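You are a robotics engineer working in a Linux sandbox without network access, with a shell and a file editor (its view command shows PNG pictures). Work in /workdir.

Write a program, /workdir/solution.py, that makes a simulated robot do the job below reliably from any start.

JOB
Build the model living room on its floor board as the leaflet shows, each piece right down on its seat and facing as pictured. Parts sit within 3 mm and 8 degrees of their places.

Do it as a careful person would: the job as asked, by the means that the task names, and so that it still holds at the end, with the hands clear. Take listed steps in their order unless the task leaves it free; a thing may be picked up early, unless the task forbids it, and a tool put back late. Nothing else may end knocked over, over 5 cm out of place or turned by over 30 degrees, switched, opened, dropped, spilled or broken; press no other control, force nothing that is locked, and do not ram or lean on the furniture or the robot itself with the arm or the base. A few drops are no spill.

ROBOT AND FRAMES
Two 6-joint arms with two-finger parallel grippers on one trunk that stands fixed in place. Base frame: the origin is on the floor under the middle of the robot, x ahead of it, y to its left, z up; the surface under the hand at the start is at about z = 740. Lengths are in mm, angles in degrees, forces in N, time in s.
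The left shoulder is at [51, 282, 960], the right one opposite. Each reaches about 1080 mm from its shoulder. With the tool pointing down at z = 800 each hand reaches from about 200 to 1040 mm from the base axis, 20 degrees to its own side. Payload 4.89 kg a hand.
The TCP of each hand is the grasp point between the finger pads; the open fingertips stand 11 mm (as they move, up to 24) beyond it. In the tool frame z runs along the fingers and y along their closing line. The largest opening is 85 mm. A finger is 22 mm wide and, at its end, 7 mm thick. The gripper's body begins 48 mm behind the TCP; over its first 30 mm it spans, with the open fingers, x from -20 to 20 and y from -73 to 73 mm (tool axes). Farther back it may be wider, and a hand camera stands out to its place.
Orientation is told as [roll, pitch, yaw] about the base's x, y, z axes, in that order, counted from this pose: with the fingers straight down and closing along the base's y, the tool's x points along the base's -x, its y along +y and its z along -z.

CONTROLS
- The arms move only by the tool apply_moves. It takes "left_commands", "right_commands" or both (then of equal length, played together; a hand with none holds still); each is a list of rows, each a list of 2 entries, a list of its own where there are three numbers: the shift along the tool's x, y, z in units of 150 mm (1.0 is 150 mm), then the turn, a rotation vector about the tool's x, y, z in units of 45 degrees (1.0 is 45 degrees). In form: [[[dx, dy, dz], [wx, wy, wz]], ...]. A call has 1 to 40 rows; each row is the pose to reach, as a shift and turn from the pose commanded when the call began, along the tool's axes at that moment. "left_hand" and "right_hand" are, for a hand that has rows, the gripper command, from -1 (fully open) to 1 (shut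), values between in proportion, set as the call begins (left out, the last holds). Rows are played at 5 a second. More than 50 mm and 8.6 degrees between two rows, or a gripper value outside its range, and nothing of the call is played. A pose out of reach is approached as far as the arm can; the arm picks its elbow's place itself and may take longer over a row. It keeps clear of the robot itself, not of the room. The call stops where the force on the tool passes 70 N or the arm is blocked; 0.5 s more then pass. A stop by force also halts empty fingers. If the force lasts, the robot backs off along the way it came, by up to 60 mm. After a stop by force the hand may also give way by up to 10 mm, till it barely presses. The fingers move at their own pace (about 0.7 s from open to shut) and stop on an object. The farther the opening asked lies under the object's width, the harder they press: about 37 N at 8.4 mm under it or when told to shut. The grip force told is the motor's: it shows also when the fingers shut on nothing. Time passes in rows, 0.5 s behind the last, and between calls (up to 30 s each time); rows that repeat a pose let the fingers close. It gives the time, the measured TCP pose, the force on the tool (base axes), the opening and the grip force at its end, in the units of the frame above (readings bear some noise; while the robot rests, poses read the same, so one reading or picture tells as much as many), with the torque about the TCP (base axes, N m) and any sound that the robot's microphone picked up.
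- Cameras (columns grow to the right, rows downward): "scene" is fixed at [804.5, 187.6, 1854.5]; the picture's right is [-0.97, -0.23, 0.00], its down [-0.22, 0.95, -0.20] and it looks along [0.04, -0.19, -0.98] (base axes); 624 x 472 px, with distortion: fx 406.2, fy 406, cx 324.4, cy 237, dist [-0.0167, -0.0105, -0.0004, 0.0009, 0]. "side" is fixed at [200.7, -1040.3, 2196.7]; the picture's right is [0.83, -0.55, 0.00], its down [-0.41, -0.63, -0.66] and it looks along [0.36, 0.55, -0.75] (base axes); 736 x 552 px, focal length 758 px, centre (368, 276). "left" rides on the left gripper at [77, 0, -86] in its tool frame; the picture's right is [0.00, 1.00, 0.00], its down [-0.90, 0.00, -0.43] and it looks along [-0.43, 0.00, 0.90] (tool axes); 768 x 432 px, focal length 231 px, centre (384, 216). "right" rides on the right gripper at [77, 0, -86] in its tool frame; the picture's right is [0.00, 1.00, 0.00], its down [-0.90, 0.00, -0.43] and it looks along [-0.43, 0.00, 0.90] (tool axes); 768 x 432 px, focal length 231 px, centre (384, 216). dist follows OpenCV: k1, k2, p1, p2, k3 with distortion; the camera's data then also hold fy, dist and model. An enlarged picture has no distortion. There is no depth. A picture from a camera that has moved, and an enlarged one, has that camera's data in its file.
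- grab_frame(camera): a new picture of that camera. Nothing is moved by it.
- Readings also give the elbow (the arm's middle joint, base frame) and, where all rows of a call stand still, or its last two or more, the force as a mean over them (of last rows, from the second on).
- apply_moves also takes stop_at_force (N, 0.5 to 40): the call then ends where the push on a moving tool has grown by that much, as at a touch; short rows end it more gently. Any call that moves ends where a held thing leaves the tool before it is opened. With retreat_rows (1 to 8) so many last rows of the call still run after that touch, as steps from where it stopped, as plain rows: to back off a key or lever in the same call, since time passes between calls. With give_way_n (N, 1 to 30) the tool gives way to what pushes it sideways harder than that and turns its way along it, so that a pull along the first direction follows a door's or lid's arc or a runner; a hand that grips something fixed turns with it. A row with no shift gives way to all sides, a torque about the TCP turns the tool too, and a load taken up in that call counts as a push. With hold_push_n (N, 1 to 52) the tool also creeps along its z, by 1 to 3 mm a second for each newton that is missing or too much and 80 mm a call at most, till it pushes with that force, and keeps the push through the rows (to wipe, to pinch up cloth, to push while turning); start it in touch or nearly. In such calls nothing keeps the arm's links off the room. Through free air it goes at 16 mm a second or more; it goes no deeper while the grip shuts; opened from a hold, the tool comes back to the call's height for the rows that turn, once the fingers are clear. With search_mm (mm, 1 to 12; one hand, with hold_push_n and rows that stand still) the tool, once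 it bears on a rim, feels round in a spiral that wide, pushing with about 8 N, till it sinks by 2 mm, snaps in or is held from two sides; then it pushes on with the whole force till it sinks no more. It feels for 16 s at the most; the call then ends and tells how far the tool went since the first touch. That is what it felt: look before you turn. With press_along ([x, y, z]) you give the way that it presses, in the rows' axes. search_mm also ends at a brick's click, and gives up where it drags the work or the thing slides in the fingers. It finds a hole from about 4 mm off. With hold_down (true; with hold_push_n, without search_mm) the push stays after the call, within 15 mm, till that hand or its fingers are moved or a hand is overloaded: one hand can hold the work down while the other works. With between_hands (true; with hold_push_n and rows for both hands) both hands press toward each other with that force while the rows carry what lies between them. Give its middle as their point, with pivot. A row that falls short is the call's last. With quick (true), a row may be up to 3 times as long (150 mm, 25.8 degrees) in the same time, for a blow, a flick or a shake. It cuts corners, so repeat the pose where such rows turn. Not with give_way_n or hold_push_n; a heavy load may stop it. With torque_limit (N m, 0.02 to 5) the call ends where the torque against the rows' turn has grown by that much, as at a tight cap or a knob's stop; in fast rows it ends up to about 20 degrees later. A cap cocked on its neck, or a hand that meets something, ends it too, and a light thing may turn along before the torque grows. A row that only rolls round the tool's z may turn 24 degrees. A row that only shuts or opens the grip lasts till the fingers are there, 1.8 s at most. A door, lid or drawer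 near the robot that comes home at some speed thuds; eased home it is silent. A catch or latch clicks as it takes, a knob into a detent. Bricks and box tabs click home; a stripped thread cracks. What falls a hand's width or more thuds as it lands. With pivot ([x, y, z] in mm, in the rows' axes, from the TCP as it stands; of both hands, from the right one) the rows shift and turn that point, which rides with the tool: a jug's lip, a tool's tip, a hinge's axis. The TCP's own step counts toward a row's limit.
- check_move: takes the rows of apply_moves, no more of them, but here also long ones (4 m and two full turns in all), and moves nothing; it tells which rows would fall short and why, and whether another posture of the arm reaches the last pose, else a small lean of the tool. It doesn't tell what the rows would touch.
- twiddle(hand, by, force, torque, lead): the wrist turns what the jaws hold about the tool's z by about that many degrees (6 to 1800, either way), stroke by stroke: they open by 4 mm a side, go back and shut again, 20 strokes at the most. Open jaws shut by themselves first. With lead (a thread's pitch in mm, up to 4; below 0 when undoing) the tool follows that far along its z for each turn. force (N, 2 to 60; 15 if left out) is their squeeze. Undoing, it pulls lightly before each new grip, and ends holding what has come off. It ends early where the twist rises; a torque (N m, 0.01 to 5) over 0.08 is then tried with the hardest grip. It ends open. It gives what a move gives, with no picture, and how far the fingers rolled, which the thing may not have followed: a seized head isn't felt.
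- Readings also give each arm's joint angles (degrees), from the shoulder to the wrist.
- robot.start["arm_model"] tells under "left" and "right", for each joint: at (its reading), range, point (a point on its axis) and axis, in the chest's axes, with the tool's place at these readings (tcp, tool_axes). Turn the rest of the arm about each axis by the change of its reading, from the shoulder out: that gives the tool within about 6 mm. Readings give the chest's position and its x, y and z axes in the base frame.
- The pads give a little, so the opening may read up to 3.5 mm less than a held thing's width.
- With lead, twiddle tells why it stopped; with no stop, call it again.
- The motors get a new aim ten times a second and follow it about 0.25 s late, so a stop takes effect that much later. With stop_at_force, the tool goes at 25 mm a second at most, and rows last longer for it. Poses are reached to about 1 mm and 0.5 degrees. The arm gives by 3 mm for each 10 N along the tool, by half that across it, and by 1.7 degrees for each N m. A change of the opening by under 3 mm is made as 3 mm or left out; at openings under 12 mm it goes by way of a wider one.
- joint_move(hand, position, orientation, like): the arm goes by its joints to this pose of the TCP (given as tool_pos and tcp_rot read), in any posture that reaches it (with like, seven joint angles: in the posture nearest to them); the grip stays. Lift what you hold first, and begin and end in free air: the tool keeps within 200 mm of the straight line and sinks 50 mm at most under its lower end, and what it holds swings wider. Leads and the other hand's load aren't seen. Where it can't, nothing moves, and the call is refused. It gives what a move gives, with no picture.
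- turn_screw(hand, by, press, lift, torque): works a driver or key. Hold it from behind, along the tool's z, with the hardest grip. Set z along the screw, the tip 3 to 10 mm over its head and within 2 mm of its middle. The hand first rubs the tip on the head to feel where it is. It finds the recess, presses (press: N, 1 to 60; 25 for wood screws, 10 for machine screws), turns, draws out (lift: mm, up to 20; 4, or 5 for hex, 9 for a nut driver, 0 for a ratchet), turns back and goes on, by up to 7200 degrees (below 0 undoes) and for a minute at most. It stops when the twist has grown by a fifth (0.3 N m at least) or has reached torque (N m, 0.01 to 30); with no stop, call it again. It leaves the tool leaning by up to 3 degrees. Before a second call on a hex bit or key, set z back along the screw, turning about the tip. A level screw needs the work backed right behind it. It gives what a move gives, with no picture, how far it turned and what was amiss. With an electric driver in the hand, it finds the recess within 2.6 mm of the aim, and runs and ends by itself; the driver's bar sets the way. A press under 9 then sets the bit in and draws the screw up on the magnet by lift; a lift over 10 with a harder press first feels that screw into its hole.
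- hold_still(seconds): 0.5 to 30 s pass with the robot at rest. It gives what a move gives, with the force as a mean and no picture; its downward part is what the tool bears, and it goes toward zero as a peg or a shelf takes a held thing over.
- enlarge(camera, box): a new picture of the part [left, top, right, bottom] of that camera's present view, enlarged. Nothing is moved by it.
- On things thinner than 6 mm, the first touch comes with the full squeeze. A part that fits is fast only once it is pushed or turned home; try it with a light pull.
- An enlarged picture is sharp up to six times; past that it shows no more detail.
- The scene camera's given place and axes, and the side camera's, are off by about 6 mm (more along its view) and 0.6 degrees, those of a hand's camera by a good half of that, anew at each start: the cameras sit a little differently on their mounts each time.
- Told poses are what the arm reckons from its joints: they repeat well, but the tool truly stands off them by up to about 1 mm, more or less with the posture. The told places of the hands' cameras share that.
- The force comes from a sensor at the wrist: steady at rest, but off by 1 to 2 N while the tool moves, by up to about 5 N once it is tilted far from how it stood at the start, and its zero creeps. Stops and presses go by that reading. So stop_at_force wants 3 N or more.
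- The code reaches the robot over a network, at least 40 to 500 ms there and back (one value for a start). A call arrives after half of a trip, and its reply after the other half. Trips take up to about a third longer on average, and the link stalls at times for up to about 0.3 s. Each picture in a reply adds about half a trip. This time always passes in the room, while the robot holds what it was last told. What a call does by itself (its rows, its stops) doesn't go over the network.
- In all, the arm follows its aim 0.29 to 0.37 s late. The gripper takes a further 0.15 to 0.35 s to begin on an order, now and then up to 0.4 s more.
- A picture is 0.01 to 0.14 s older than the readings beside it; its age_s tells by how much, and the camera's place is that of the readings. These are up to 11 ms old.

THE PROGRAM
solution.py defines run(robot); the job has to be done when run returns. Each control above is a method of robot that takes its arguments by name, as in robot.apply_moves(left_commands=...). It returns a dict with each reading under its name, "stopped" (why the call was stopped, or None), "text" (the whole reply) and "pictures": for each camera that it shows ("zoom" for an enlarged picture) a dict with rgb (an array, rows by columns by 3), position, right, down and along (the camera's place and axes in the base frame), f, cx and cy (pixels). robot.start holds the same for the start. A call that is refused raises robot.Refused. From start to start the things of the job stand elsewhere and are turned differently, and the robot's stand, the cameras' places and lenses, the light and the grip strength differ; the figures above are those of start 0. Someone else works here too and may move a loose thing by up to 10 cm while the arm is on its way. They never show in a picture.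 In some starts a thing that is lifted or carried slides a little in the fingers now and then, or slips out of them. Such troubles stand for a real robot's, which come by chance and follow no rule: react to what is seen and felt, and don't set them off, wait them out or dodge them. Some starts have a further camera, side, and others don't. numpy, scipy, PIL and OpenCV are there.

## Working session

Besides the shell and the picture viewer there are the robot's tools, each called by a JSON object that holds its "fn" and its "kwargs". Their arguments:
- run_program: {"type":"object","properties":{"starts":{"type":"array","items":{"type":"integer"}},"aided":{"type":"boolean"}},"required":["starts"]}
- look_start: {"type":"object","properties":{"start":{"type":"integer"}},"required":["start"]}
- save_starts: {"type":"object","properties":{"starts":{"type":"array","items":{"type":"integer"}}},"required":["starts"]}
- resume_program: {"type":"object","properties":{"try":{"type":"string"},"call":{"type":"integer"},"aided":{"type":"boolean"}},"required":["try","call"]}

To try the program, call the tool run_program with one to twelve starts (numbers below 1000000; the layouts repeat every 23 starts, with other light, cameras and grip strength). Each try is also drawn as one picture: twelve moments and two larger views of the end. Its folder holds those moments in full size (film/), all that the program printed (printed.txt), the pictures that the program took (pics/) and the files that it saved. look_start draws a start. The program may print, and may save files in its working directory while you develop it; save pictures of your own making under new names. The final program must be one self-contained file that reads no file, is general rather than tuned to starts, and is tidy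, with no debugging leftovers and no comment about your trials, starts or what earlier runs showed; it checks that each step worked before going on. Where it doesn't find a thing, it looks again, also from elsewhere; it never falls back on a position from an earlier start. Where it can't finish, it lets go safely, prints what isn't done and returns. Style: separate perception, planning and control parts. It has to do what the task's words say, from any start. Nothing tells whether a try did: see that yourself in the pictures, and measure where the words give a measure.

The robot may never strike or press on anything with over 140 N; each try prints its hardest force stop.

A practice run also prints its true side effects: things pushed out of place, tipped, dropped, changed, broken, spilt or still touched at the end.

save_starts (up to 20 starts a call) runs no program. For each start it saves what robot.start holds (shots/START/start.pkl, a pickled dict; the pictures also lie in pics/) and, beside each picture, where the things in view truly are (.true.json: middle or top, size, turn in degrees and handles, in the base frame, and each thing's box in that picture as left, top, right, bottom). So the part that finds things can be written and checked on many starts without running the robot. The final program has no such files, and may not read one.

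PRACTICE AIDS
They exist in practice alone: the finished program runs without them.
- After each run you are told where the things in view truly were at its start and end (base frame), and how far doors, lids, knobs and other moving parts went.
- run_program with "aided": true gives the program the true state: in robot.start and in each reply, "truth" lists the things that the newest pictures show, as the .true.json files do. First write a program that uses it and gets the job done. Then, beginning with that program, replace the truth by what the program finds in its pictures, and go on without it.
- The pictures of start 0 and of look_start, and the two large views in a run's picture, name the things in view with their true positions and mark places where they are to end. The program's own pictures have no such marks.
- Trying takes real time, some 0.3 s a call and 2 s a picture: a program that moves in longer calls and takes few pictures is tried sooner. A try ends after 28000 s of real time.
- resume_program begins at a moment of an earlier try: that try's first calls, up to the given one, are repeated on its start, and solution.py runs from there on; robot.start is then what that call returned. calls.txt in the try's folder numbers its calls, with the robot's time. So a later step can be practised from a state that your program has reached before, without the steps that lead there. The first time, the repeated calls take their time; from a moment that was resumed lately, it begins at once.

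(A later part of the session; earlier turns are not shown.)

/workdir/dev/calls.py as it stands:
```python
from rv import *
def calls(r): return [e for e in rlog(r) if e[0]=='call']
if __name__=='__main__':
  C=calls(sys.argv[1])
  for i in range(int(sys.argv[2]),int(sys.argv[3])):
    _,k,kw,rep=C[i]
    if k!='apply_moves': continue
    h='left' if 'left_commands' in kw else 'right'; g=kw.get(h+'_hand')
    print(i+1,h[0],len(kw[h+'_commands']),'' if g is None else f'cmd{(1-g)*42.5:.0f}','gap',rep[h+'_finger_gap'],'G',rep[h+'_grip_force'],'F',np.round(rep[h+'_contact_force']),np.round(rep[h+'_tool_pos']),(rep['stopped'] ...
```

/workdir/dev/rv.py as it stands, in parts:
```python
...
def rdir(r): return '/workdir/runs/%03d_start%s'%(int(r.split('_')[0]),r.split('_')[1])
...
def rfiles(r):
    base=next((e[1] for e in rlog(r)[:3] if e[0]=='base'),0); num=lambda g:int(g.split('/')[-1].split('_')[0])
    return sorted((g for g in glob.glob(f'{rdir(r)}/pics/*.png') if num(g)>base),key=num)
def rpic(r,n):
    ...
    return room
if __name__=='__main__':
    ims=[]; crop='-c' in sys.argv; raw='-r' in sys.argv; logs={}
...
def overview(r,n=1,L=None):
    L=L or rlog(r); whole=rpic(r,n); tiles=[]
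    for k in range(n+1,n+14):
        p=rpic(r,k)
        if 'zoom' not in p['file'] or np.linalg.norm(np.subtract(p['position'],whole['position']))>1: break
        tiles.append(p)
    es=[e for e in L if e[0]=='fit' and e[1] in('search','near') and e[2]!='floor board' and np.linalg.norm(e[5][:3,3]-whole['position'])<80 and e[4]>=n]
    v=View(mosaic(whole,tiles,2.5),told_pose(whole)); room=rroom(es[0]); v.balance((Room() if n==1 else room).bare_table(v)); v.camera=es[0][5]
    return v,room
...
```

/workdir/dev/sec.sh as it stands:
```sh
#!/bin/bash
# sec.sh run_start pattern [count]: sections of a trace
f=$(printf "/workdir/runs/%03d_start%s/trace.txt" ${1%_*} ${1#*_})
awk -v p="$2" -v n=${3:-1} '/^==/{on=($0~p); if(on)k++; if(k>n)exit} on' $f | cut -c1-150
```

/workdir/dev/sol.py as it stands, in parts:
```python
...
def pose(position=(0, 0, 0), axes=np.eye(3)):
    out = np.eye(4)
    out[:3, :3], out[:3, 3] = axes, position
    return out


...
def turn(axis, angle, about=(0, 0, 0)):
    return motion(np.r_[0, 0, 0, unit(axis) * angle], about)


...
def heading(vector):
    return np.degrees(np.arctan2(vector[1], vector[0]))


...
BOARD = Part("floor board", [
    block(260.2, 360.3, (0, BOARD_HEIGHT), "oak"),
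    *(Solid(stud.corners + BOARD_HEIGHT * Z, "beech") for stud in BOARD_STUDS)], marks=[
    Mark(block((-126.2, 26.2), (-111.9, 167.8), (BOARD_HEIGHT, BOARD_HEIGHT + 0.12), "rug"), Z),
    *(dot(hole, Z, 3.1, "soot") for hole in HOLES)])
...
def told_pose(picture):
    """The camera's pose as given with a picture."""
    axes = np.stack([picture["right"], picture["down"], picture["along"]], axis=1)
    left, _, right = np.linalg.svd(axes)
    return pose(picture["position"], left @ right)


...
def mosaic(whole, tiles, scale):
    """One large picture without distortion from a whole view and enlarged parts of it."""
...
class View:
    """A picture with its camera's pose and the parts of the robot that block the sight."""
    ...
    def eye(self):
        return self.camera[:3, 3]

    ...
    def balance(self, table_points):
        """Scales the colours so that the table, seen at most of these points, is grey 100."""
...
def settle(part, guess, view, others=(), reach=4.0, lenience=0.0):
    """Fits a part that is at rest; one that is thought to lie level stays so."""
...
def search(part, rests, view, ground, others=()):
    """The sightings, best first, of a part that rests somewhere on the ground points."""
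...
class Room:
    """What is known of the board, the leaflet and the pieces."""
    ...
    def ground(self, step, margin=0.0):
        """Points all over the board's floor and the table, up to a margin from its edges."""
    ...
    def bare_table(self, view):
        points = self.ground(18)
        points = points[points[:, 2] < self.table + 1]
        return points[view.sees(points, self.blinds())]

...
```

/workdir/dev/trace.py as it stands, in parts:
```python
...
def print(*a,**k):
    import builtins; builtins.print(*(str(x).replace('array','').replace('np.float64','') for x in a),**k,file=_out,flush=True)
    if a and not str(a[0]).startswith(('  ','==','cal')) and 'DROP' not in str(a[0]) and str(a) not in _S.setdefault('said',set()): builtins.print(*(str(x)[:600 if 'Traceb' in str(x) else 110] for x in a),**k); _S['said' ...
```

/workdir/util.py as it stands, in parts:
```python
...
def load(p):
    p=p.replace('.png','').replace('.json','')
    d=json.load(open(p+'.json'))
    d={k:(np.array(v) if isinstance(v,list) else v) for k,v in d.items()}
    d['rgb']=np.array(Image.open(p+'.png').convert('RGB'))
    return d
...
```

{"fn": "run_program", "kwargs": {"starts": [38,39,41,42,43,45,46,55,58,63]}}

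```text
start 38: the simulator could not run this start; take another

start 39: the simulator could not run this start; take another

start 41: the program ran to its end; ended at 874 s after 412 calls; force stops 0; side effects: none; picture: runs/017_start41/film.png
truly, at the start (base frame, mm): model window wall middle [1075.0, 271.0, 797.0], turned -61.0 degrees; model fireplace wall middle [1063.0, -420.0, 797.0], turned -83.0 degrees; model sofa base middle [647.0, 213.0, 759.0], turned -61.0 degrees; model sofa arm middle [824.0, 339.0, 753.0], turned -123.0 degrees; model seat cushion middle [827.0, 222.0, 746.0], turned -74.0 degrees; model sofa arm middle [793.0, 289.0, 753.0], turned -93.0 degrees; model seat cushion middle [911.0, 213.0, 746.0], turned -90.0 degrees; model sofa back middle [961.0, 351.0, 761.0], turned -94.0 degrees; model coffee table middle [653.0, -247.0, 760.0], turned -86.0 degrees; model sideboard middle [978.0, -350.0, 775.0], turned -96.0 degrees; model armchair middle [635.0, -481.0, 766.0], turned -83.0 degrees; model trunk middle [910.0, -529.0, 755.0], turned -120.0 degrees; model pouffe middle [854.0, -309.0, 755.0], turned -98.0 degrees; model side table middle [732.0, -325.0, 762.0], turned -62.0 degrees; model tree middle [838.0, -516.0, 772.0], turned -70.0 degrees; model lamp stand middle [921.0, -334.0, 788.0], turned -95.0 degrees
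truly, at the end (base frame, mm): model window wall middle [980.0, -6.0, 817.0], turned -90.0 degrees; model fireplace wall middle [977.0, -183.0, 817.0], turned -90.0 degrees; model sofa base middle [895.0, -30.0, 774.0], turned -90.0 degrees; model sofa arm middle [895.0, 38.0, 801.0], turned -90.0 degrees; model seat cushion middle [887.0, 0.0, 794.0], turned -90.0 degrees; model sofa arm middle [895.0, -100.0, 801.0], turned -90.0 degrees; model seat cushion middle [888.0, -60.0, 794.0], turned -90.0 degrees; model sofa back middle [917.0, -30.0, 809.0], turned -90.0 degrees; model coffee table middle [797.0, -30.0, 775.0], turned -90.0 degrees; model sideboard middle [805.0, -232.0, 795.0], turned -180.0 degrees; model armchair middle [830.0, -150.0, 786.0], turned -180.0 degrees; model trunk middle [757.0, -140.0, 775.0], turned -90.0 degrees; model pouffe middle [795.0, 70.0, 775.0], turned -98.0 degrees; model side table middle [910.0, -147.0, 782.0], turned -62.0 degrees; model tree middle [920.0, -225.0, 792.0], turned -70.0 degrees; model lamp stand middle [920.0, 78.0, 808.0], turned -89.0 degrees
The model is built.
end calls 412 pics 207 t 868.8 real 2323 cpu 270

start 42: the program ran to its end; ended at 907 s after 441 calls; force stops 0; side effects: none; picture: runs/017_start42/film.png
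truly, at the start (base frame, mm): model window wall middle [1044.0, 226.0, 797.0], turned -89.0 degrees; model fireplace wall middle [1078.0, -329.0, 797.0], turned -87.0 degrees; model sofa base middle [674.0, 191.0, 759.0], turned -99.0 degrees; model sofa arm middle [761.0, 348.0, 753.0], turned -68.0 degrees; model seat cushion middle [797.0, 233.0, 746.0], turned -99.0 degrees; model sofa arm middle [923.0, 270.0, 753.0], turned -61.0 degrees; model seat cushion middle [884.0, 182.0, 746.0], turned -63.0 degrees; model sofa back middle [1003.0, 336.0, 761.0], turned -90.0 degrees; model coffee table middle [667.0, -300.0, 760.0], turned -75.0 degrees; model sideboard middle [973.0, -362.0, 775.0], turned -100.0 degrees; model armchair middle [700.0, -498.0, 766.0], turned -120.0 degrees; model trunk middle [950.0, -534.0, 755.0], turned -93.0 degrees; model pouffe middle [789.0, -306.0, 755.0], turned -98.0 degrees; model side table middle [774.0, -416.0, 762.0], turned -86.0 degrees; model tree middle [840.0, -458.0, 772.0], turned -69.0 degrees; model lamp stand middle [911.0, -326.0, 788.0], turned -85.0 degrees
truly, at the end (base frame, mm): model window wall middle [980.0, -6.0, 817.0], turned -90.0 degrees; model fireplace wall middle [977.0, -183.0, 817.0], turned -90.0 degrees; model sofa base middle [895.0, -30.0, 774.0], turned -90.0 degrees; model sofa arm middle [895.0, 40.0, 801.0], turned -90.0 degrees; model seat cushion middle [887.0, 1.0, 794.0], turned -90.0 degrees; model sofa arm middle [895.0, -99.0, 801.0], turned -90.0 degrees; model seat cushion middle [887.0, -60.0, 794.0], turned -90.0 degrees; model sofa back middle [917.0, -30.0, 809.0], turned -90.0 degrees; model coffee table middle [797.0, -30.0, 775.0], turned -90.0 degrees;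 model sideboard middle [805.0, -231.0, 795.0], turned 180.0 degrees; model armchair middle [830.0, -150.0, 786.0], turned -180.0 degrees; model trunk middle [757.0, -139.0, 775.0], turned -90.0 degrees; model pouffe middle [795.0, 70.0, 775.0], turned -98.0 degrees; model side table middle [910.0, -146.0, 782.0], turned -85.0 degrees; model tree middle [920.0, -225.0, 792.0], turned -69.0 degrees; model lamp stand middle [920.0, 79.0, 808.0], turned -90.0 degrees
The model is built.
end calls 441 pics 217 t 902.4 real 2433 cpu 280

start 43: the program ran to its end; ended at 924 s after 451 calls; force stops 0; side effects: none; picture: runs/017_start43/film.png
truly, at the start (base frame, mm): model window wall middle [1035.0, 173.0, 797.0], turned -94.0 degrees; model fireplace wall middle [1074.0, -365.0, 797.0], turned -71.0 degrees; model sofa base middle [743.0, 222.0, 759.0], turned -66.0 degrees; model sofa arm middle [887.0, 371.0, 753.0], turned -112.0 degrees; model seat cushion middle [843.0, 204.0, 746.0], turned -90.0 degrees; model sofa arm middle [863.0, 269.0, 753.0], turned -100.0 degrees; model seat cushion middle [914.0, 193.0, 746.0], turned -77.0 degrees; model sofa back middle [962.0, 331.0, 761.0], turned -78.0 degrees; model coffee table middle [736.0, -332.0, 760.0], turned -75.0 degrees; model sideboard middle [966.0, -332.0, 775.0], turned -86.0 degrees; model armchair middle [725.0, -516.0, 766.0], turned -93.0 degrees; model trunk middle [991.0, -455.0, 755.0], turned -101.0 degrees; model pouffe middle [832.0, -307.0, 755.0], turned -86.0 degrees; model side table middle [830.0, -411.0, 762.0], turned -87.0 degrees; model tree middle [832.0, -488.0, 772.0], turned -104.0 degrees; model lamp stand middle [889.0, -300.0, 788.0],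 turned -92.0 degrees
truly, at the end (base frame, mm): model window wall middle [980.0, -5.0, 817.0], turned -90.0 degrees; model fireplace wall middle [977.0, -183.0, 817.0], turned -90.0 degrees; model sofa base middle [895.0, -30.0, 774.0], turned -90.0 degrees; model sofa arm middle [895.0, 39.0, 801.0], turned -90.0 degrees; model seat cushion middle [887.0, 0.0, 794.0], turned -90.0 degrees; model sofa arm middle [895.0, -99.0, 801.0], turned -90.0 degrees; model seat cushion middle [887.0, -60.0, 794.0], turned -90.0 degrees; model sofa back middle [917.0, -30.0, 809.0], turned -90.0 degrees; model coffee table middle [797.0, -29.0, 775.0], turned -90.0 degrees; model sideboard middle [805.0, -232.0, 795.0], turned -180.0 degrees; model armchair middle [830.0, -150.0, 786.0], turned 180.0 degrees; model trunk middle [757.0, -139.0, 775.0], turned -90.0 degrees; model pouffe middle [795.0, 70.0, 775.0], turned -86.0 degrees; model side table middle [910.0, -147.0, 782.0], turned -87.0 degrees; model tree middle [920.0, -224.0, 792.0], turned -103.0 degrees; model lamp stand middle [920.0, 78.0, 808.0], turned -89.0 degrees
sofa base: it has been moved
The model is built.
end calls 451 pics 231 t 918.9 real 2452 cpu 348

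start 45: the simulator could not run this start; take another

start 46: the program ran to its end; ended at 801 s after 441 calls; force stops 0; side effects: none; picture: runs/017_start46/film.png
truly, at the start (base frame, mm): model window wall middle [1062.0, 296.0, 797.0], turned -80.0 degrees; model fireplace wall middle [1091.0, -386.0, 797.0], turned -114.0 degrees; model sofa base middle [690.0, 210.0, 759.0], turned -83.0 degrees; model sofa arm middle [783.0, 340.0, 753.0], turned -92.0 degrees; model seat cushion middle [777.0, 207.0, 746.0], turned -96.0 degrees; model sofa arm middle [874.0, 182.0, 753.0], turned -66.0 degrees; model seat cushion middle [969.0, 171.0, 746.0], turned -79.0 degrees; model sofa back middle [947.0, 364.0, 761.0], turned -114.0 degrees; model coffee table middle [669.0, -215.0, 760.0], turned -67.0 degrees; model sideboard middle [965.0, -383.0, 775.0], turned -86.0 degrees; model armchair middle [645.0, -388.0, 766.0], turned -66.0 degrees; model trunk middle [849.0, -543.0, 755.0], turned -68.0 degrees; model pouffe middle [819.0, -305.0, 755.0], turned -102.0 degrees; model side table middle [734.0, -364.0, 762.0], turned -120.0 degrees; model tree middle [816.0, -481.0, 772.0], turned -83.0 degrees; model lamp stand middle [881.0, -331.0, 788.0], turned -100.0 degrees
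truly, at the end (base frame, mm): model window wall middle [980.0, -5.0, 817.0], turned -89.0 degrees; model fireplace wall middle [977.0, -183.0, 817.0], turned -90.0 degrees; model sofa base middle [895.0, -30.0, 774.0], turned -90.0 degrees; model sofa arm middle [895.0, 39.0, 801.0], turned -90.0 degrees; model seat cushion middle [887.0, 1.0, 794.0], turned -90.0 degrees; model sofa arm middle [895.0, -98.0, 801.0], turned -90.0 degrees; model seat cushion middle [888.0, -59.0, 794.0], turned -90.0 degrees; model sofa back middle [917.0, -30.0, 809.0], turned -90.0 degrees; model coffee table middle [797.0, -30.0, 775.0], turned -90.0 degrees; model sideboard middle [805.0, -232.0, 795.0], turned 180.0 degrees; model armchair middle [830.0, -149.0, 786.0], turned 180.0 degrees; model trunk middle [757.0, -139.0, 775.0], turned -90.0 degrees; model pouffe middle [795.0, 70.0, 775.0], turned -102.0 degrees; model side table middle [910.0, -147.0, 782.0], turned -120.0 degrees; model tree middle [920.0, -225.0, 792.0], turned -83.0 degrees; model lamp stand middle [920.0, 78.0, 808.0], turned -90.0 degrees
The model is built.
end calls 441 pics 219 t 798.8 real 2253 cpu 268

start 55: the simulator could not run this start; take another

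start 58: the program ran to its end; ended at 790 s after 407 calls; force stops 0; side effects: none; picture: runs/017_start58/film.png
truly, at the start (base frame, mm): model window wall middle [1087.0, 255.0, 797.0], turned -65.0 degrees; model fireplace wall middle [1071.0, -405.0, 797.0], turned -103.0 degrees; model sofa base middle [665.0, 242.0, 759.0], turned -110.0 degrees; model sofa arm middle [776.0, 341.0, 753.0], turned -108.0 degrees; model seat cushion middle [844.0, 207.0, 746.0], turned -83.0 degrees; model sofa arm middle [791.0, 290.0, 753.0], turned -80.0 degrees; model seat cushion middle [916.0, 206.0, 746.0], turned -114.0 degrees; model sofa back middle [934.0, 352.0, 761.0], turned -109.0 degrees; model coffee table middle [748.0, -355.0, 760.0], turned -108.0 degrees; model sideboard middle [982.0, -353.0, 775.0], turned -80.0 degrees; model armchair middle [707.0, -497.0, 766.0], turned -80.0 degrees; model trunk middle [944.0, -536.0, 755.0], turned -116.0 degrees; model pouffe middle [842.0, -309.0, 755.0], turned -77.0 degrees; model side table middle [831.0, -402.0, 762.0], turned -100.0 degrees; model tree middle [797.0, -490.0, 772.0], turned -82.0 degrees; model lamp stand middle [905.0, -350.0, 788.0], turned -84.0 degrees
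truly, at the end (base frame, mm): model window wall middle [980.0, -6.0, 817.0], turned -90.0 degrees; model fireplace wall middle [977.0, -183.0, 817.0], turned -90.0 degrees; model sofa base middle [895.0, -30.0, 774.0], turned -90.0 degrees; model sofa arm middle [895.0, 39.0, 801.0], turned -90.0 degrees; model seat cushion middle [887.0, 1.0, 794.0], turned -90.0 degrees; model sofa arm middle [895.0, -99.0, 801.0], turned -90.0 degrees; model seat cushion middle [887.0, -60.0, 794.0], turned -90.0 degrees; model sofa back middle [917.0, -30.0, 809.0], turned -90.0 degrees; model coffee table middle [797.0, -30.0, 775.0], turned -90.0 degrees; model sideboard middle [805.0, -232.0, 795.0], turned -180.0 degrees; model armchair middle [830.0, -150.0, 786.0], turned 180.0 degrees; model trunk middle [757.0, -140.0, 775.0], turned -90.0 degrees; model pouffe middle [795.0, 70.0, 775.0], turned -77.0 degrees; model side table middle [910.0, -147.0, 782.0], turned -101.0 degrees; model tree middle [920.0, -225.0, 792.0], turned -82.0 degrees; model lamp stand middle [920.0, 78.0, 808.0], turned -91.0 degrees
The model is built.
end calls 407 pics 205 t 784.1 real 2299 cpu 271

start 63: the program ran to its end; ended at 1071 s after 449 calls; force stops 0; side effects: none; picture: runs/017_start63/film.png
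truly, at the start (base frame, mm): model window wall middle [1030.0, 134.0, 797.0], turned -93.0 degrees; model fireplace wall middle [1080.0, -383.0, 797.0], turned -107.0 degrees; model sofa base middle [647.0, 198.0, 759.0], turned -98.0 degrees; model sofa arm middle [725.0, 337.0, 753.0], turned -85.0 degrees; model seat cushion middle [848.0, 167.0, 746.0], turned -81.0 degrees; model sofa arm middle [929.0, 259.0, 753.0], turned -66.0 degrees; model seat cushion middle [934.0, 190.0, 746.0], turned -70.0 degrees; model sofa back middle [1027.0, 331.0, 761.0], turned -57.0 degrees; model coffee table middle [754.0, -346.0, 760.0], turned -96.0 degrees; model sideboard middle [981.0, -370.0, 775.0], turned -93.0 degrees; model armchair middle [647.0, -480.0, 766.0], turned -64.0 degrees; model trunk middle [925.0, -537.0, 755.0], turned -122.0 degrees; model pouffe middle [837.0, -332.0, 755.0], turned -89.0 degrees; model side table middle [826.0, -401.0, 762.0], turned -91.0 degrees; model tree middle [847.0, -494.0, 772.0], turned -54.0 degrees; model lamp stand middle [914.0, -342.0, 788.0], turned -87.0 degrees
truly, at the end (base frame, mm): model window wall middle [980.0, -6.0, 817.0], turned -90.0 degrees; model fireplace wall middle [977.0, -183.0, 817.0], turned -90.0 degrees; model sofa base middle [895.0, -30.0, 774.0], turned -90.0 degrees; model sofa arm middle [895.0, 39.0, 801.0], turned -90.0 degrees; model seat cushion middle [887.0, -61.0, 794.0], turned -90.0 degrees; model sofa arm middle [895.0, -100.0, 801.0], turned -90.0 degrees; model seat cushion middle [888.0, 0.0, 794.0], turned -90.0 degrees; model sofa back middle [916.0, -31.0, 809.0], turned -90.0 degrees; model coffee table middle [797.0, -30.0, 775.0], turned -90.0 degrees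; model sideboard middle [805.0, -232.0, 795.0], turned 180.0 degrees; model armchair middle [830.0, -150.0, 786.0], turned 180.0 degrees; model trunk middle [757.0, -140.0, 775.0], turned -90.0 degrees; model pouffe middle [795.0, 70.0, 775.0], turned -89.0 degrees; model side table middle [910.0, -147.0, 782.0], turned -92.0 degrees; model tree middle [920.0, -225.0, 792.0], turned -54.0 degrees; model lamp stand middle [920.0, 78.0, 808.0], turned -90.0 degrees
coffee table: it isn't where it was
The model is built.
end calls 449 pics 229 t 1062.5 real 2527 cpu 315
```

```bash
cd /workdir && ls -d runs/017*; for s in 38 39 45 55; do ls -la runs/017_start$s 2>&1 | head -8; done; free -m; df -h /workdir | tail -1; du -sh runs; ls shots
```

```text
runs/017_start38
runs/017_start39
runs/017_start41
runs/017_start42
runs/017_start43
runs/017_start45
runs/017_start46
runs/017_start55
runs/017_start58
runs/017_start63
total 152
drwxr-xr-x  4 agent agent   4096 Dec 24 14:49 .
drwxr-xr-x 42 agent agent   4096 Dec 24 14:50 ..
drwxr-xr-x  2 agent agent   4096 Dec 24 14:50 .link
drwxr-xr-x  2 agent agent   4096 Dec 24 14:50 pics
-rw-r--r--  1 agent agent      0 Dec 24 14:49 printed.txt
-rw-r--r--  1 agent agent 133905 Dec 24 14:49 solution.py
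-rw-r--r--  1 agent agent    238 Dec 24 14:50 trace.txt
total 152
drwxr-xr-x  4 agent agent   4096 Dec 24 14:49 .
drwxr-xr-x 42 agent agent   4096 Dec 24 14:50 ..
drwxr-xr-x  2 agent agent   4096 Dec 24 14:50 .link
drwxr-xr-x  2 agent agent   4096 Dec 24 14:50 pics
-rw-r--r--  1 agent agent      0 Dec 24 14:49 printed.txt
-rw-r--r--  1 agent agent 133905 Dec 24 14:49 solution.py
-rw-r--r--  1 agent agent    238 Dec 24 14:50 trace.txt
total 152
drwxr-xr-x  4 agent agent   4096 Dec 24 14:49 .
drwxr-xr-x 42 agent agent   4096 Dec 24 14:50 ..
drwxr-xr-x  2 agent agent   4096 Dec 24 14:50 .link
drwxr-xr-x  2 agent agent   4096 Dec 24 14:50 pics
-rw-r--r--  1 agent agent      0 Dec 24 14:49 printed.txt
-rw-r--r--  1 agent agent 133905 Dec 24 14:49 solution.py
-rw-r--r--  1 agent agent    170 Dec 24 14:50 trace.txt
total 152
drwxr-xr-x  4 agent agent   4096 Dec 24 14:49 .
drwxr-xr-x 42 agent agent   4096 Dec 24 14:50 ..
drwxr-xr-x  2 agent agent   4096 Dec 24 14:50 .link
drwxr-xr-x  2 agent agent   4096 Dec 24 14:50 pics
-rw-r--r--  1 agent agent      0 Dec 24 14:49 printed.txt
-rw-r--r--  1 agent agent 133905 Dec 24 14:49 solution.py
-rw-r--r--  1 agent agent    170 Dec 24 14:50 trace.txt
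               total        used        free      shared  buff/cache   available
Mem:            3984         356        3458          13         406        3628
Swap:              0           0           0
/dev/vda        252G  6.1G   76G   8% /
4.4G	runs
0
1
10
11
12
13
14
15
16
17
18
19
2
20
21
22
23
24
25
3
4
5
6
7
8
9
```

View /workdir/runs/017_start63/film.png

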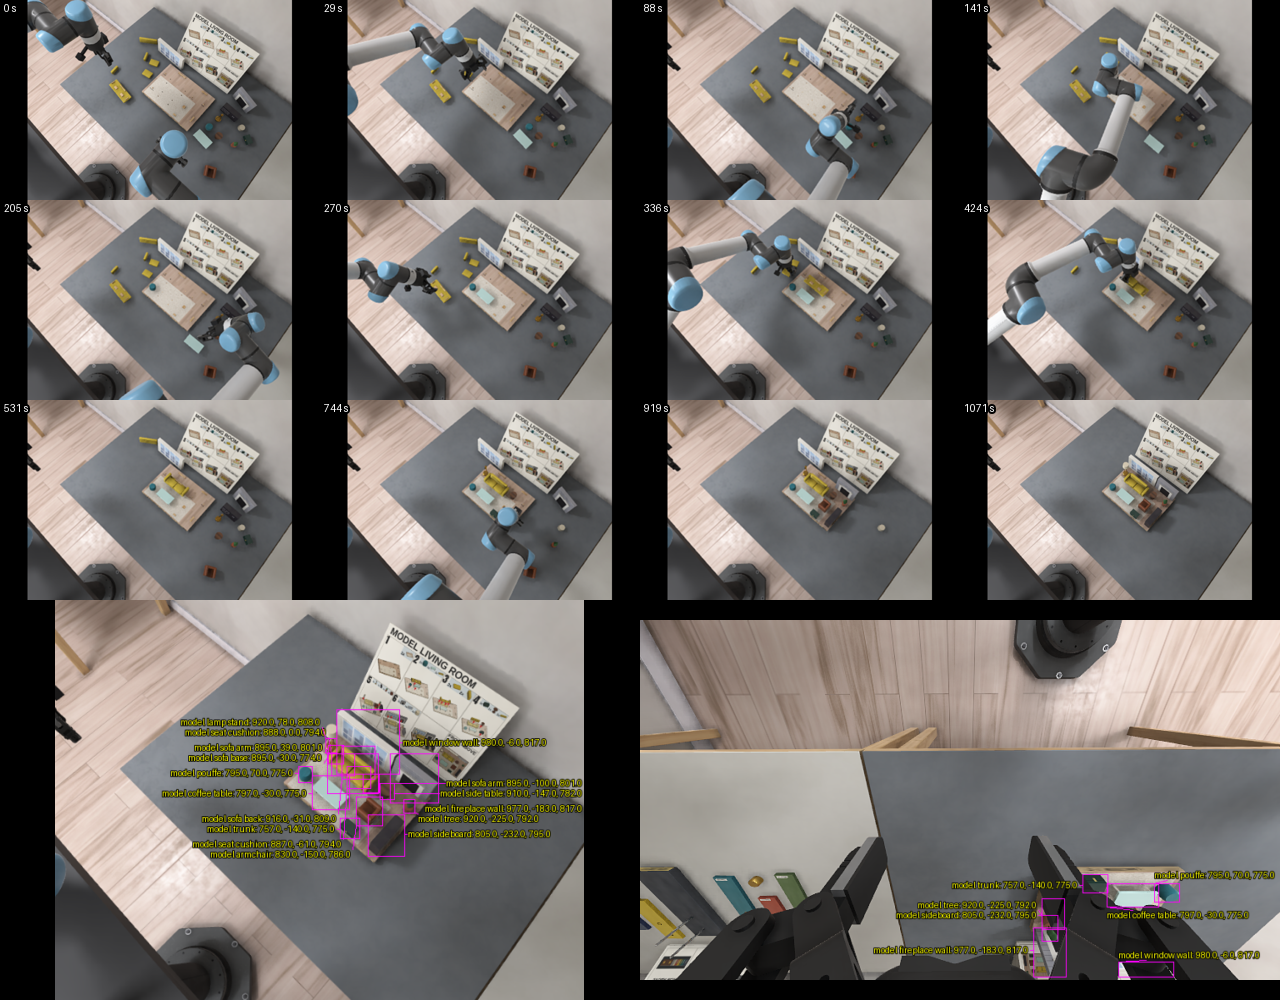

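```bash
cd /workdir && grep -H "floor board x1" runs/01[0-7]*/trace.txt | cut -c1-130; echo; for f in runs/01[0-7]*/trace.txt; do awk -v f=$f '/^==/{exit} /search/&&!/floor board/{print f, $0}' $f; done | cut -c1-170; cat dev/brief.sh; cat dev/slips.py
```

```text
runs/011_start24/trace.txt:   search floor board x1 q0.50 [859.1 -83.9 739.6] [-0.0  0.0  1.0]
runs/011_start26/trace.txt:   search floor board x1 q0.52 [860.2 -80.2 739.7] [-0.0  0.0  1.0]
runs/012_start27/trace.txt:   search p10 floor board x1 q0.51 [866.2 -79.9 740.3] [0.0 0.0 1.0]
runs/012_start47/trace.txt:   search p10 floor board x1 q0.51 [869.4 -60.7 739.7] [-0.0 -0.0  1.0]
runs/016_start30/trace.txt:   search p10 floor board x1 q0.47 [879.5 -96.7 740.0] [0.0 0.0 1.0]
runs/016_start37/trace.txt:   search p10 floor board x1 q0.48 [861.8 -79.7 740.0] [0.0 0.0 1.0]
runs/017_start38/trace.txt:   search p10 floor board x1 q0.36 [880.1 -93.6 740.0] [0.0 0.0 1.0]
runs/017_start39/trace.txt:   search p10 floor board x1 q0.52 [862.8 -68.0 740.0] [0.0 0.0 1.0]
runs/017_start58/trace.txt:   search p10 floor board x1 q0.43 [871.3 -64.7 740.0] [0.0 0.0 1.0]
runs/017_start63/trace.txt:   search p10 floor board x1 q0.48 [863.3 -60.0 740.0] [0.0 0.0 1.0]

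runs/010_start2/trace.txt    search leaflet x1 q0.59 [1095.6   28.3  740.3] [0.0 0.0 1.0]
runs/010_start2/trace.txt    search pouffe x1 q0.61 [ 801.6 -322.9  740.1] [ 0.0 -0.0  1.0]
runs/010_start2/trace.txt    search pouffe x1 q0.61 [ 801.6 -322.9  740.1] [ 0.0 -0.0  1.0]
runs/010_start2/trace.txt    search pouffe x3 q0.60 [ 801.0 -322.3  770.8] [-0.0 -0.0 -1.0]
runs/011_start24/trace.txt    search window wall x1 q0.59 [1042.4  233.5  739.8] [ 0.0 -0.0  1.0]
runs/011_start24/trace.txt    search pouffe x1 q0.48 [ 773.0 -342.1  739.8] [-0.0 -0.0  1.0]
runs/011_start24/trace.txt    search window wall x1 q0.59 [1042.4  233.5  739.8] [ 0.0 -0.0  1.0]
runs/011_start24/trace.txt    search window wall x2 q0.48 [731.9 -12.4 769.4] [-0.0  1.0  0.0]
runs/011_start24/trace.txt    search pouffe x1 q0.48 [ 773.0 -342.1  739.8] [-0.0 -0.0  1.0]
runs/011_start24/trace.txt    search pouffe x3 q0.46 [ 772.7 -340.5  770.5] [-0.0 -0.0 -1.0]
runs/011_start26/trace.txt    search window wall x1 q0.58 [1035.3  234.8  740.2] [-0.0 -0.0  1.0]
runs/011_start26/trace.txt    search pouffe x1 q0.54 [ 822.7 -310.0  740.3] [ 0.0 -0.0  1.0]
runs/011_start26/trace.txt    search window wall x1 q0.58 [1035.3  234.8  740.2] [-0.0 -0.0  1.0]
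runs/011_start26/trace.txt    search window wall x2 q0.61 [732.4 -12.8 769.9] [-0.0  1.0  0.0]
runs/011_start26/trace.txt    search pouffe x1 q0.54 [ 822.7 -310.0  740.3] [ 0.0 -0.0  1.0]
runs/011_start26/trace.txt    search pouffe x3 q0.42 [ 821.4 -306.2  771.0] [-0.0  0.0 -1.0]
runs/011_start32/trace.txt    search pouffe x1 q0.61 [ 730.3 -308.8  740.2] [-0.0  0.0  1.0]
runs/011_start32/trace.txt    search pouffe x1 q0.61 [ 730.3 -308.8  740.2] [-0.0  0.0  1.0]
runs/011_start40/trace.txt    search window wall x1 q0.50 [1030.4  134.8  739.1] [-0.0 -0.0  1.0]
runs/011_start40/trace.txt    search lamp stand x1 q0.50 [ 915.3 -341.5  739.2] [-0.0  0.0  1.0]
runs/011_start40/trace.txt    search pouffe x1 q0.58 [ 839.2 -332.3  739.2] [0.0 0.0 1.0]
runs/011_start40/trace.txt    search window wall x1 q0.50 [1030.4  134.8  739.1] [-0.0 -0.0  1.0]
runs/011_start40/trace.txt    search lamp stand x1 q0.50 [ 915.3 -341.5  739.2] [-0.0  0.0  1.0]
runs/011_start40/trace.txt    search lamp stand x1 q0.34 [ 908.2 -337.4  757.2] [ 1.0  0.1 -0.1]
runs/011_start40/trace.txt    search pouffe x1 q0.58 [ 839.2 -332.3  739.2] [0.0 0.0 1.0]
runs/011_start40/trace.txt    search pouffe x3 q0.57 [ 838.5 -331.5  769.9] [-0.0 -0.0 -1.0]
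runs/011_start44/trace.txt    search pouffe x1 q0.56 [ 857.0 -205.6  740.5] [0.0 0.0 1.0]
runs/011_start44/trace.txt    search pouffe x1 q0.56 [ 857.0 -205.6  740.5] [0.0 0.0 1.0]
runs/011_start44/trace.txt    search pouffe x3 q0.57 [ 856.1 -205.4  771.2] [-0.0  0.0 -1.0]
runs/012_start27/trace.txt    search p10 lamp stand x1 q0.54 [ 923.7 -312.1  740.1] [0.0 0.0 1.0]
runs/012_start27/trace.txt    search p10 pouffe x1 q0.57 [ 848.1 -316.6  740.1] [0.0 0.0 1.0]
runs/012_start31/trace.txt    search p10 lamp stand x1 q0.62 [ 924.0 -295.8  741.1] [-0.0  0.0  1.0]
runs/012_start31/trace.txt    search p10 pouffe x1 q0.56 [ 830.9 -331.0  741.1] [ 0.0 -0.0  1.0]
runs/012_start35/trace.txt    search p10 window wall x1 q0.57 [1086.4  257.2  740.0] [-0.0 -0.0  1.0] q0.56 [879.2 -24.4 759.7] [-0.0  0.0  1.0]
runs/012_start35/trace.txt    search p10 pouffe x1 q0.58 [ 841.5 -309.5  740.1] [-0.0 -0.0  1.0]
runs/012_start47/trace.txt    search p10 pouffe x1 q0.58 [ 773.9 -343.8  740.2] [ 0.0 -0.0  1.0]
runs/012_start49/trace.txt    search p10 window wall x1 q0.59 [1035.2  234.6  740.7] [ 0.0 -0.0  1.0] q0.59 [1035.2  234.6  740.7] [ 0.0 -0.0  1.0]
runs/012_start49/trace.txt    search p10 lamp stand x1 q0.60 [ 905.0 -304.3  740.7] [-0.0  0.0  1.0]
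runs/012_start49/trace.txt    search p10 pouffe x1 q0.48 [ 823.7 -310.6  740.7] [ 0.0 -0.0  1.0]
runs/012_start67/trace.txt    search p10 window wall x1 q0.58 [1119.3  370.1  739.9] [-0.0 -0.0  1.0] q0.35 [740.8  46.3 759.6] [0.0 0.0 1.0]
runs/012_start67/trace.txt    search p10 lamp stand x1 q0.60 [ 926.2 -257.7  740.0] [-0.0  0.0  1.0]
runs/012_start67/trace.txt    search p10 armchair x1 q0.60 [ 646.0 -360.9  740.0] [0.0 0.0 1.0] q0.60 [ 646.0 -360.9  740.0] [0.0 0.0 1.0]
runs/012_start67/trace.txt    search p10 pouffe x1 q0.50 [ 855.7 -205.4  740.0] [0.0 0.0 1.0]
runs/014_start47/trace.txt    search p26 window wall x1 q0.31 [748.2  -1.5 759.8] [0.0 0.0 1.0] q0.31 [748.2  -1.5 759.8] [0.0 0.0 1.0]
runs/014_start47/trace.txt    search p26 window wall x3 q0.47 [767.7 394.8 750.2] [0.0 1.0 0.0] q0.45 [826.1 296.2 750.2] [ 0.0 -1.0  0.0]
runs/016_start28/trace.txt    search p10 window wall x1 q0.59 [1035.4  288.7  739.9] [0.0 0.0 1.0]
runs/016_start28/trace.txt    search p10 pouffe x1 q0.58 [ 830.1 -321.7  739.9] [0.0 0.0 1.0]
runs/016_start30/trace.txt    search p10 window wall x1 q0.60 [1040.9  319.7  740.2] [0.0 0.0 1.0]
runs/016_start30/trace.txt    search p10 armchair x1 q0.60 [ 657.7 -443.1  740.2] [0.0 0.0 1.0]
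runs/016_start30/trace.txt    search p10 pouffe x1 q0.54 [ 838.1 -328.4  740.2] [0.0 0.0 1.0] q0.54 [ 838.1 -328.4  740.2] [0.0 0.0 1.0]
runs/016_start33/trace.txt    search p10 tree x1 q0.60 [ 745.4 -493.9  739.3] [0.0 0.0 1.0]
runs/016_start33/trace.txt    search p10 pouffe x1 q0.58 [ 774.1 -308.4  739.3] [0.0 0.0 1.0]
runs/016_start34/trace.txt    search p10 window wall x1 q0.61 [1058.8  246.5  739.8] [0.0 0.0 1.0] q0.61 [1058.8  246.5  739.8] [0.0 0.0 1.0]
runs/016_start34/trace.txt    search p10 lamp stand x1 q0.54 [ 879.6 -289.4  739.8] [0.0 0.0 1.0]
runs/016_start34/trace.txt    search p10 pouffe x1 q0.49 [ 775.6 -339.4  739.8] [0.0 0.0 1.0]
runs/016_start36/trace.txt    search p10 lamp stand x1 q0.58 [ 883.4 -296.6  740.3] [0.0 0.0 1.0]
runs/016_start36/trace.txt    search p10 pouffe x1 q0.57 [ 742.3 -309.0  740.3] [0.0 0.0 1.0]
runs/016_start37/trace.txt    search p10 window wall x1 q0.58 [1030.5  320.7  740.3] [0.0 0.0 1.0]
runs/016_start37/trace.txt    search p10 pouffe x1 q0.57 [ 850.0 -316.8  740.3] [0.0 0.0 1.0]
runs/017_start41/trace.txt    search p10 window wall x1 q0.53 [1074.4  270.3  740.0] [0.0 0.0 1.0] q0.41 [1104.0  216.6  740.0] [0.0 0.0 1.0]
runs/017_start41/trace.txt    search p10 pouffe x1 q0.59 [ 854.3 -310.1  740.0] [0.0 0.0 1.0]
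runs/017_start42/trace.txt    search p10 pouffe x1 q0.60 [ 788.6 -307.4  740.1] [0.0 0.0 1.0]
runs/017_start43/trace.txt    search p10 window wall x1 q0.55 [1035.5  172.7  740.2] [0.0 0.0 1.0] q0.36 [743.7 -91.1 759.8] [0.0 0.0 1.0]
runs/017_start43/trace.txt    search p10 pouffe x1 q0.58 [ 833.1 -308.3  740.2] [0.0 0.0 1.0]
runs/017_start46/trace.txt    search p10 fireplace wall x1 q0.64 [1094.2 -386.4  740.4] [0.0 0.0 1.0] q0.28 [1239.8  215.1  740.4] [0.0 0.0 1.0]
runs/017_start46/trace.txt    search p10 pouffe x1 q0.54 [ 818.3 -306.0  740.4] [0.0 0.0 1.0]
runs/017_start58/trace.txt    search p10 pouffe x1 q0.55 [ 842.2 -309.5  739.6] [0.0 0.0 1.0] q0.54 [ 842.2 -309.5  739.6] [0.0 0.0 1.0]
runs/017_start63/trace.txt    search p10 lamp stand x1 q0.64 [ 913.0 -342.1  740.2] [0.0 0.0 1.0]
runs/017_start63/trace.txt    search p10 pouffe x1 q0.58 [ 836.9 -332.3  740.2] [0.0 0.0 1.0] q0.58 [ 836.9 -332.3  740.2] [0.0 0.0 1.0]
#!/bin/bash
# brief.sh run_start pattern [count]: sections without routine lines
sh /workdir/dev/sec.sh "$@" | grep -v "^   \(board\|held\|near\)" | sed 's/  */ /g' | awk '!s[$0]++'
from calls import *
for r in sys.argv[1:]:
  C=calls(r)
  for i,(_,k,kw,rep) in enumerate(C):
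    if rep['stopped'] and 'left the tool' in rep['stopped']:
      print('##',r)
      idx=[j for j in range(max(0,i-8),i+2) if C[j][1]=='apply_moves'][-4:]
      for j in idx:
        _,k,kw,rep=C[j]; h='left' if 'left_commands' in kw else 'right'; g=kw.get(h+'_hand')
        print(j+1,h[0],f"t{rep['time_s']:.1f}",len(kw[h+'_commands']),'' if g is None else f'cmd{(1-g)*42.5:.0f}','gap',rep[h+'_finger_gap'],'G',rep[h+'_grip_force'],'F',np.round(rep[h+'_contact_force'],1),np.round(rep[h+'_tool_pos']),(rep['stopped'] or '')[:20],[l for l in rep['text'].split('\n') if 'heard' in l])
```

```bash
cd /workdir/dev && cat > a3.py <<'E'
from rv import *
import time,os
np.set_printoptions(precision=1,suppress=True,linewidth=200)
def first_view(d):
    fs=sorted(glob.glob(d+'/pics/*.png')); fs=[f for f in fs if not f.split('/')[-1].startswith('000')]
    def pic(f): j=json.load(open(f[:-4]+'.json')); j['rgb']=np.array(Image.open(f).convert('RGB')); return j
    whole=pic(fs[0]); tiles=[]
    for f in fs[1:14]:
        p=pic(f)
        if np.linalg.norm(np.subtract(p['position'],whole['position']))>1: break
        tiles.append(p)
    v=View(mosaic(whole,tiles,2.5),told_pose(whole)); v.balance(Room().bare_table(v)); return v
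if __name__=='__main__':
  for r in sys.argv[1:]:
    v=first_view(rdir(r)); out=r
    for dz in (-24,-12,0,12,24):
        t=time.time(); s=search(BOARD,[np.eye(4)],v,Room().ground(8)+dz*Z)
        fl=settle(BOARD,s[0].pose@turn(Z,180),v).quality if s else 0
        out+=f' | {dz} '+' '.join(f'{x.quality:.2f}@{heading(x.pose[:3,0]):.0f}' for x in s[:1])+f' fl{fl:.2f}'
    print(out,round(time.time()-t,1),flush=True)
E
python3 a3.py 17_38 17_39 17_58 17_63 16_30 17_41 17_45
```

```text
17_38 | -24 0.47@-0 fl0.18 | -12 0.33@-0 fl0.12 | 0 0.36@-0 fl0.14 | 12 0.82@0 fl0.21 | 24 0.43@0 fl0.13 5.7
17_39 | -24 0.37@0 fl0.12 | -12 0.69@0 fl0.17 | 0 0.52@-0 fl0.17 | 12 0.33@0 fl0.15 | 24 0.45@0 fl0.16 5.1
17_58 | -24 0.45@-0 fl0.20 | -12 0.83@-0 fl0.27 | 0 0.43@-0 fl0.18 | 12 0.39@0 fl0.13 | 24 0.43@0 fl0.18 5.3
17_63 | -24 0.46@0 fl0.23 | -12 0.74@0 fl0.25 | 0 0.48@0 fl0.17 | 12 0.49@0 fl0.20 | 24 0.44@0 fl0.14 5.5
16_30 | -24 0.49@0 fl0.18 | -12 0.45@0 fl0.18 | 0 0.47@0 fl0.18 | 12 0.79@0 fl0.24 | 24 0.59@0 fl0.18 5.3
17_41 | -24 0.50@0 fl0.28 | -12 0.53@0 fl0.25 | 0 0.85@0 fl0.31 | 12 0.50@0 fl0.21 | 24 0.52@0 fl0.22 4.8
17_45 | -24 0.44@0 fl0.18 | -12 0.48@0 fl0.19 | 0 0.82@0 fl0.24 | 12 0.52@0 fl0.19 | 24 0.49@0 fl0.18 5.3
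```

```bash
cd /workdir && for s in 41 42 43 46 58 63; do echo "## $s"; grep -E "FEEL|stop:|way |SEATED False|tumbled|no plan|text:" runs/017_start$s/trace.txt | cut -c1-140; grep SEATED runs/017_start$s/trace.txt | awk '{printf "%s ", $4}'; echo;  grep "lower" runs/017_start$s/trace.txt | awk '{printf "%s ", $2}'; echo; grep "held" runs/017_start$s/trace.txt | awk '{print $3}' | sort | head -6 | tr '\n' ' '; echo; grep "near" runs/017_start$s/trace.txt | grep -oE "[a-z ]+ q0.[0-9]+" | sort -t q -k2 | head -7 | tr '\n' ','; echo; done
```

```text
## 41
   way True [0.0 0.0 1.0] turned 180 [[0.48, None], [None, 0.08], [0.4, 0.08], [None, None]]
   way True [0.0 0.0 1.0] turned 180 [[0.95, None], [None, None], [-0.03, 0.06], [None, 0.05], [0.41, 0.05], [None, None], [None, 0.05], [-0
   way True [0.0 0.0 1.0] turned 180 [[0.53, None], [None, 0.1], [0.21, 0.09], [None, None]]
   way True [0.0 0.0 1.0] turned 180 [[0.93, None], [None, 0.05], [0.0, 0.05], [None, None]]
s1.00 s0.99 s0.92 s0.96 s0.97 s0.97 s0.99 s0.95 s0.93 s0.98 s0.91 s0.99 s0.96 s0.86 s0.94 s0.92 s0.95 
0.1 -0.1 0.4 -1.2 0.6 0.7 1.0 0.7 0.3 0.6 1.1 0.2 0.6 0.4 0.6 0.8 0.0 0.5 -5.0 
s0.71 s0.75 s0.78 s0.81 s0.82 s0.84 
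 window wall q0.72, window wall q0.72, window wall q0.80, armchair q0.81, armchair q0.82, sofa back q0.82, sideboard q0.84,
## 42
   way True [0.0 0.0 1.0] turned 180 [[0.95, None], [None, None], [-0.04, 0.07], [None, 0.06], [0.42, 0.06], [None, None], [None, 0.08], [-0
   way True [0.0 0.0 1.0] turned 180 [[0.45, None], [None, 0.09], [0.2, 0.12], [None, None]]
   way True [0.0 0.0 1.0] turned 180 [[0.92, None], [None, 0.04], [0.0, 0.04], [None, None]]
   FEEL -3.4 off [-1.6 -1.8 -3.4 -0.5  0.8 -0.3] F [-2.6 -2.9  6.0]
s1.00 s0.97 s0.91 s0.99 s0.97 s0.94 s0.96 s0.94 s0.94 s0.99 s0.93 s0.96 s0.99 s0.88 s0.97 s0.83 s0.96 
0.9 -0.0 0.3 -1.5 0.6 0.5 0.2 0.4 -0.0 0.5 1.1 0.6 -0.1 -0.8 -0.2 -0.1 0.4 3.6 -0.4 1.2 -1.9 
s0.72 s0.73 s0.75 s0.76 s0.76 s0.78 
 window wall q0.77, sofa back q0.80, window wall q0.80, sofa back q0.82, armchair q0.84, window wall q0.85, armchair q0.86,
## 43
   way True [0.0 0.0 1.0] turned 180 [[0.43, None], [None, 0.08], [0.36, 0.09], [None, None]]
   tumbled p53 sofa base q0.86 sh1.00 [722.1 308.9 759.6] [ 0.0 -0.0  1.0] lead [722.0 309.8 759.3]
   way True [0.0 0.0 1.0] turned 180 [[0.95, None], [None, None], [-0.04, 0.05], [None, 0.03], [0.41, 0.03], [None, None], [None, 0.05], [-0
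   way True [0.0 0.0 1.0] turned 180 [[0.46, None], [None, 0.1], [0.2, 0.11], [None, None]]
   way True [0.0 0.0 1.0] turned 180 [[0.95, None], [None, 0.03], [0.0, 0.03], [None, None]]
s1.00 s0.99 s0.89 s0.98 s0.96 s0.94 s1.00 s0.95 s0.93 s0.99 s0.94 s0.94 s0.97 s0.82 s0.95 s0.87 s0.98 
0.6 -0.3 0.4 -0.6 0.5 0.8 1.1 0.8 0.5 0.8 1.2 -0.5 -0.4 -0.2 0.4 -0.4 -0.1 -0.2 0.5 -0.9 
s0.77 s0.79 s0.79 s0.79 s0.80 s0.82 
 sofa base q0.21, lamp stand q0.55, sofa back q0.73, window wall q0.75, armchair q0.76, window wall q0.76, window wall q0.76,
## 46
   stop: stopped in row 2 (right hand): it sank and bears again, or is held from two sides; the commanded pose is now t
   FEEL -0.3 off [-2.7  2.4 -0.3  0.8 -0.3  0.1] F [-0.1  1.8  0.3]
   way True [0.0 0.0 1.0] turned 180 [[0.44, None], [None, 0.03], [0.38, 0.02], [None, None]]
s1.00 s0.98 s0.90 s0.98 s0.92 s0.92 s0.94 s0.97 s0.96 s0.99 s0.94 s0.93 s0.94 s0.82 s0.96 s0.82 s0.97 
0.7 -0.4 0.8 -1.8 0.7 0.5 0.5 0.4 0.8 0.8 0.8 0.9 -0.2 -0.7 -0.2 0.4 -0.8 5.9 0.1 2.3 -3.7 
in s0.72 s0.77 s0.77 s0.79 s0.79 
 armchair q0.74, window wall q0.74, window wall q0.78, window wall q0.80, sofa back q0.83, tree q0.85, armchair q0.86,
## 58
   way True [0.0 0.0 1.0] turned 180 [[0.94, None], [None, 0.05], [0.0, 0.05], [None, None]]
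   stop: stopped in row 2 (right hand): it sank and bears again, or is held from two sides; the commanded pose is now t
   FEEL -0.8 off [-2.5  2.5 -0.8  1.3 -1.0 -0.3] F [-0.7  0.3  1.8]
s1.00 s0.99 s0.90 s0.97 s0.97 s0.95 s0.99 s0.95 s0.96 s0.99 s0.94 s0.96 s0.98 s0.81 s0.95 s0.93 s0.96 
0.9 0.1 0.5 -0.7 0.4 0.6 0.8 0.9 0.3 0.3 1.0 -0.2 -0.4 0.3 0.1 0.1 5.2 -0.2 0.6 
in s0.74 s0.76 s0.77 s0.79 s0.80 
 lamp stand q0.48, window wall q0.74, armchair q0.77, armchair q0.82, sofa back q0.85, tree q0.87, window wall q0.87,
## 63
   tumbled p42 coffee table q0.78 sh1.00 [ 700.5 -326.5  760.0] [ 0.0 -0.0  1.0] lead [ 700.1 -326.9  760.2]
   way True [0.0 0.0 1.0] turned 180 [[0.94, None], [None, None], [-0.07, 0.05], [None, 0.04], [0.43, 0.05], [None, None], [None, 0.05], [-0
   way True [0.0 0.0 1.0] turned 180 [[0.4, None], [None, 0.19], [0.18, 0.2], [None, None]]
   way True [0.0 0.0 1.0] turned 180 [[0.89, None], [None, 0.05], [0.01, 0.05], [None, None]]
   stop: stopped in row 2 (right hand): it sank and bears again, or is held from two sides; the commanded pose is now t
   FEEL -1.2 off [-2.1  2.3 -1.2  1.2 -1.0  0.2] F [-0.4  1.4  1.2]
s1.00 s0.96 s0.89 s0.97 s0.97 s0.93 s0.95 s0.99 s0.97 s1.00 s0.95 s1.00 s0.98 s0.85 s0.95 s0.89 s0.97 
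0.3 -0.3 0.3 -0.6 -0.3 0.5 -0.1 0.6 0.3 0.1 0.8 0.1 -0.6 -0.2 0.4 0.1 4.8 0.2 0.3 0.4 
in s0.70 s0.76 s0.77 s0.77 s0.80 
 coffee table q0.30, lamp stand q0.36, lamp stand q0.39, lamp stand q0.53, lamp stand q0.57, armchair q0.73, sofa back q0.74,
```

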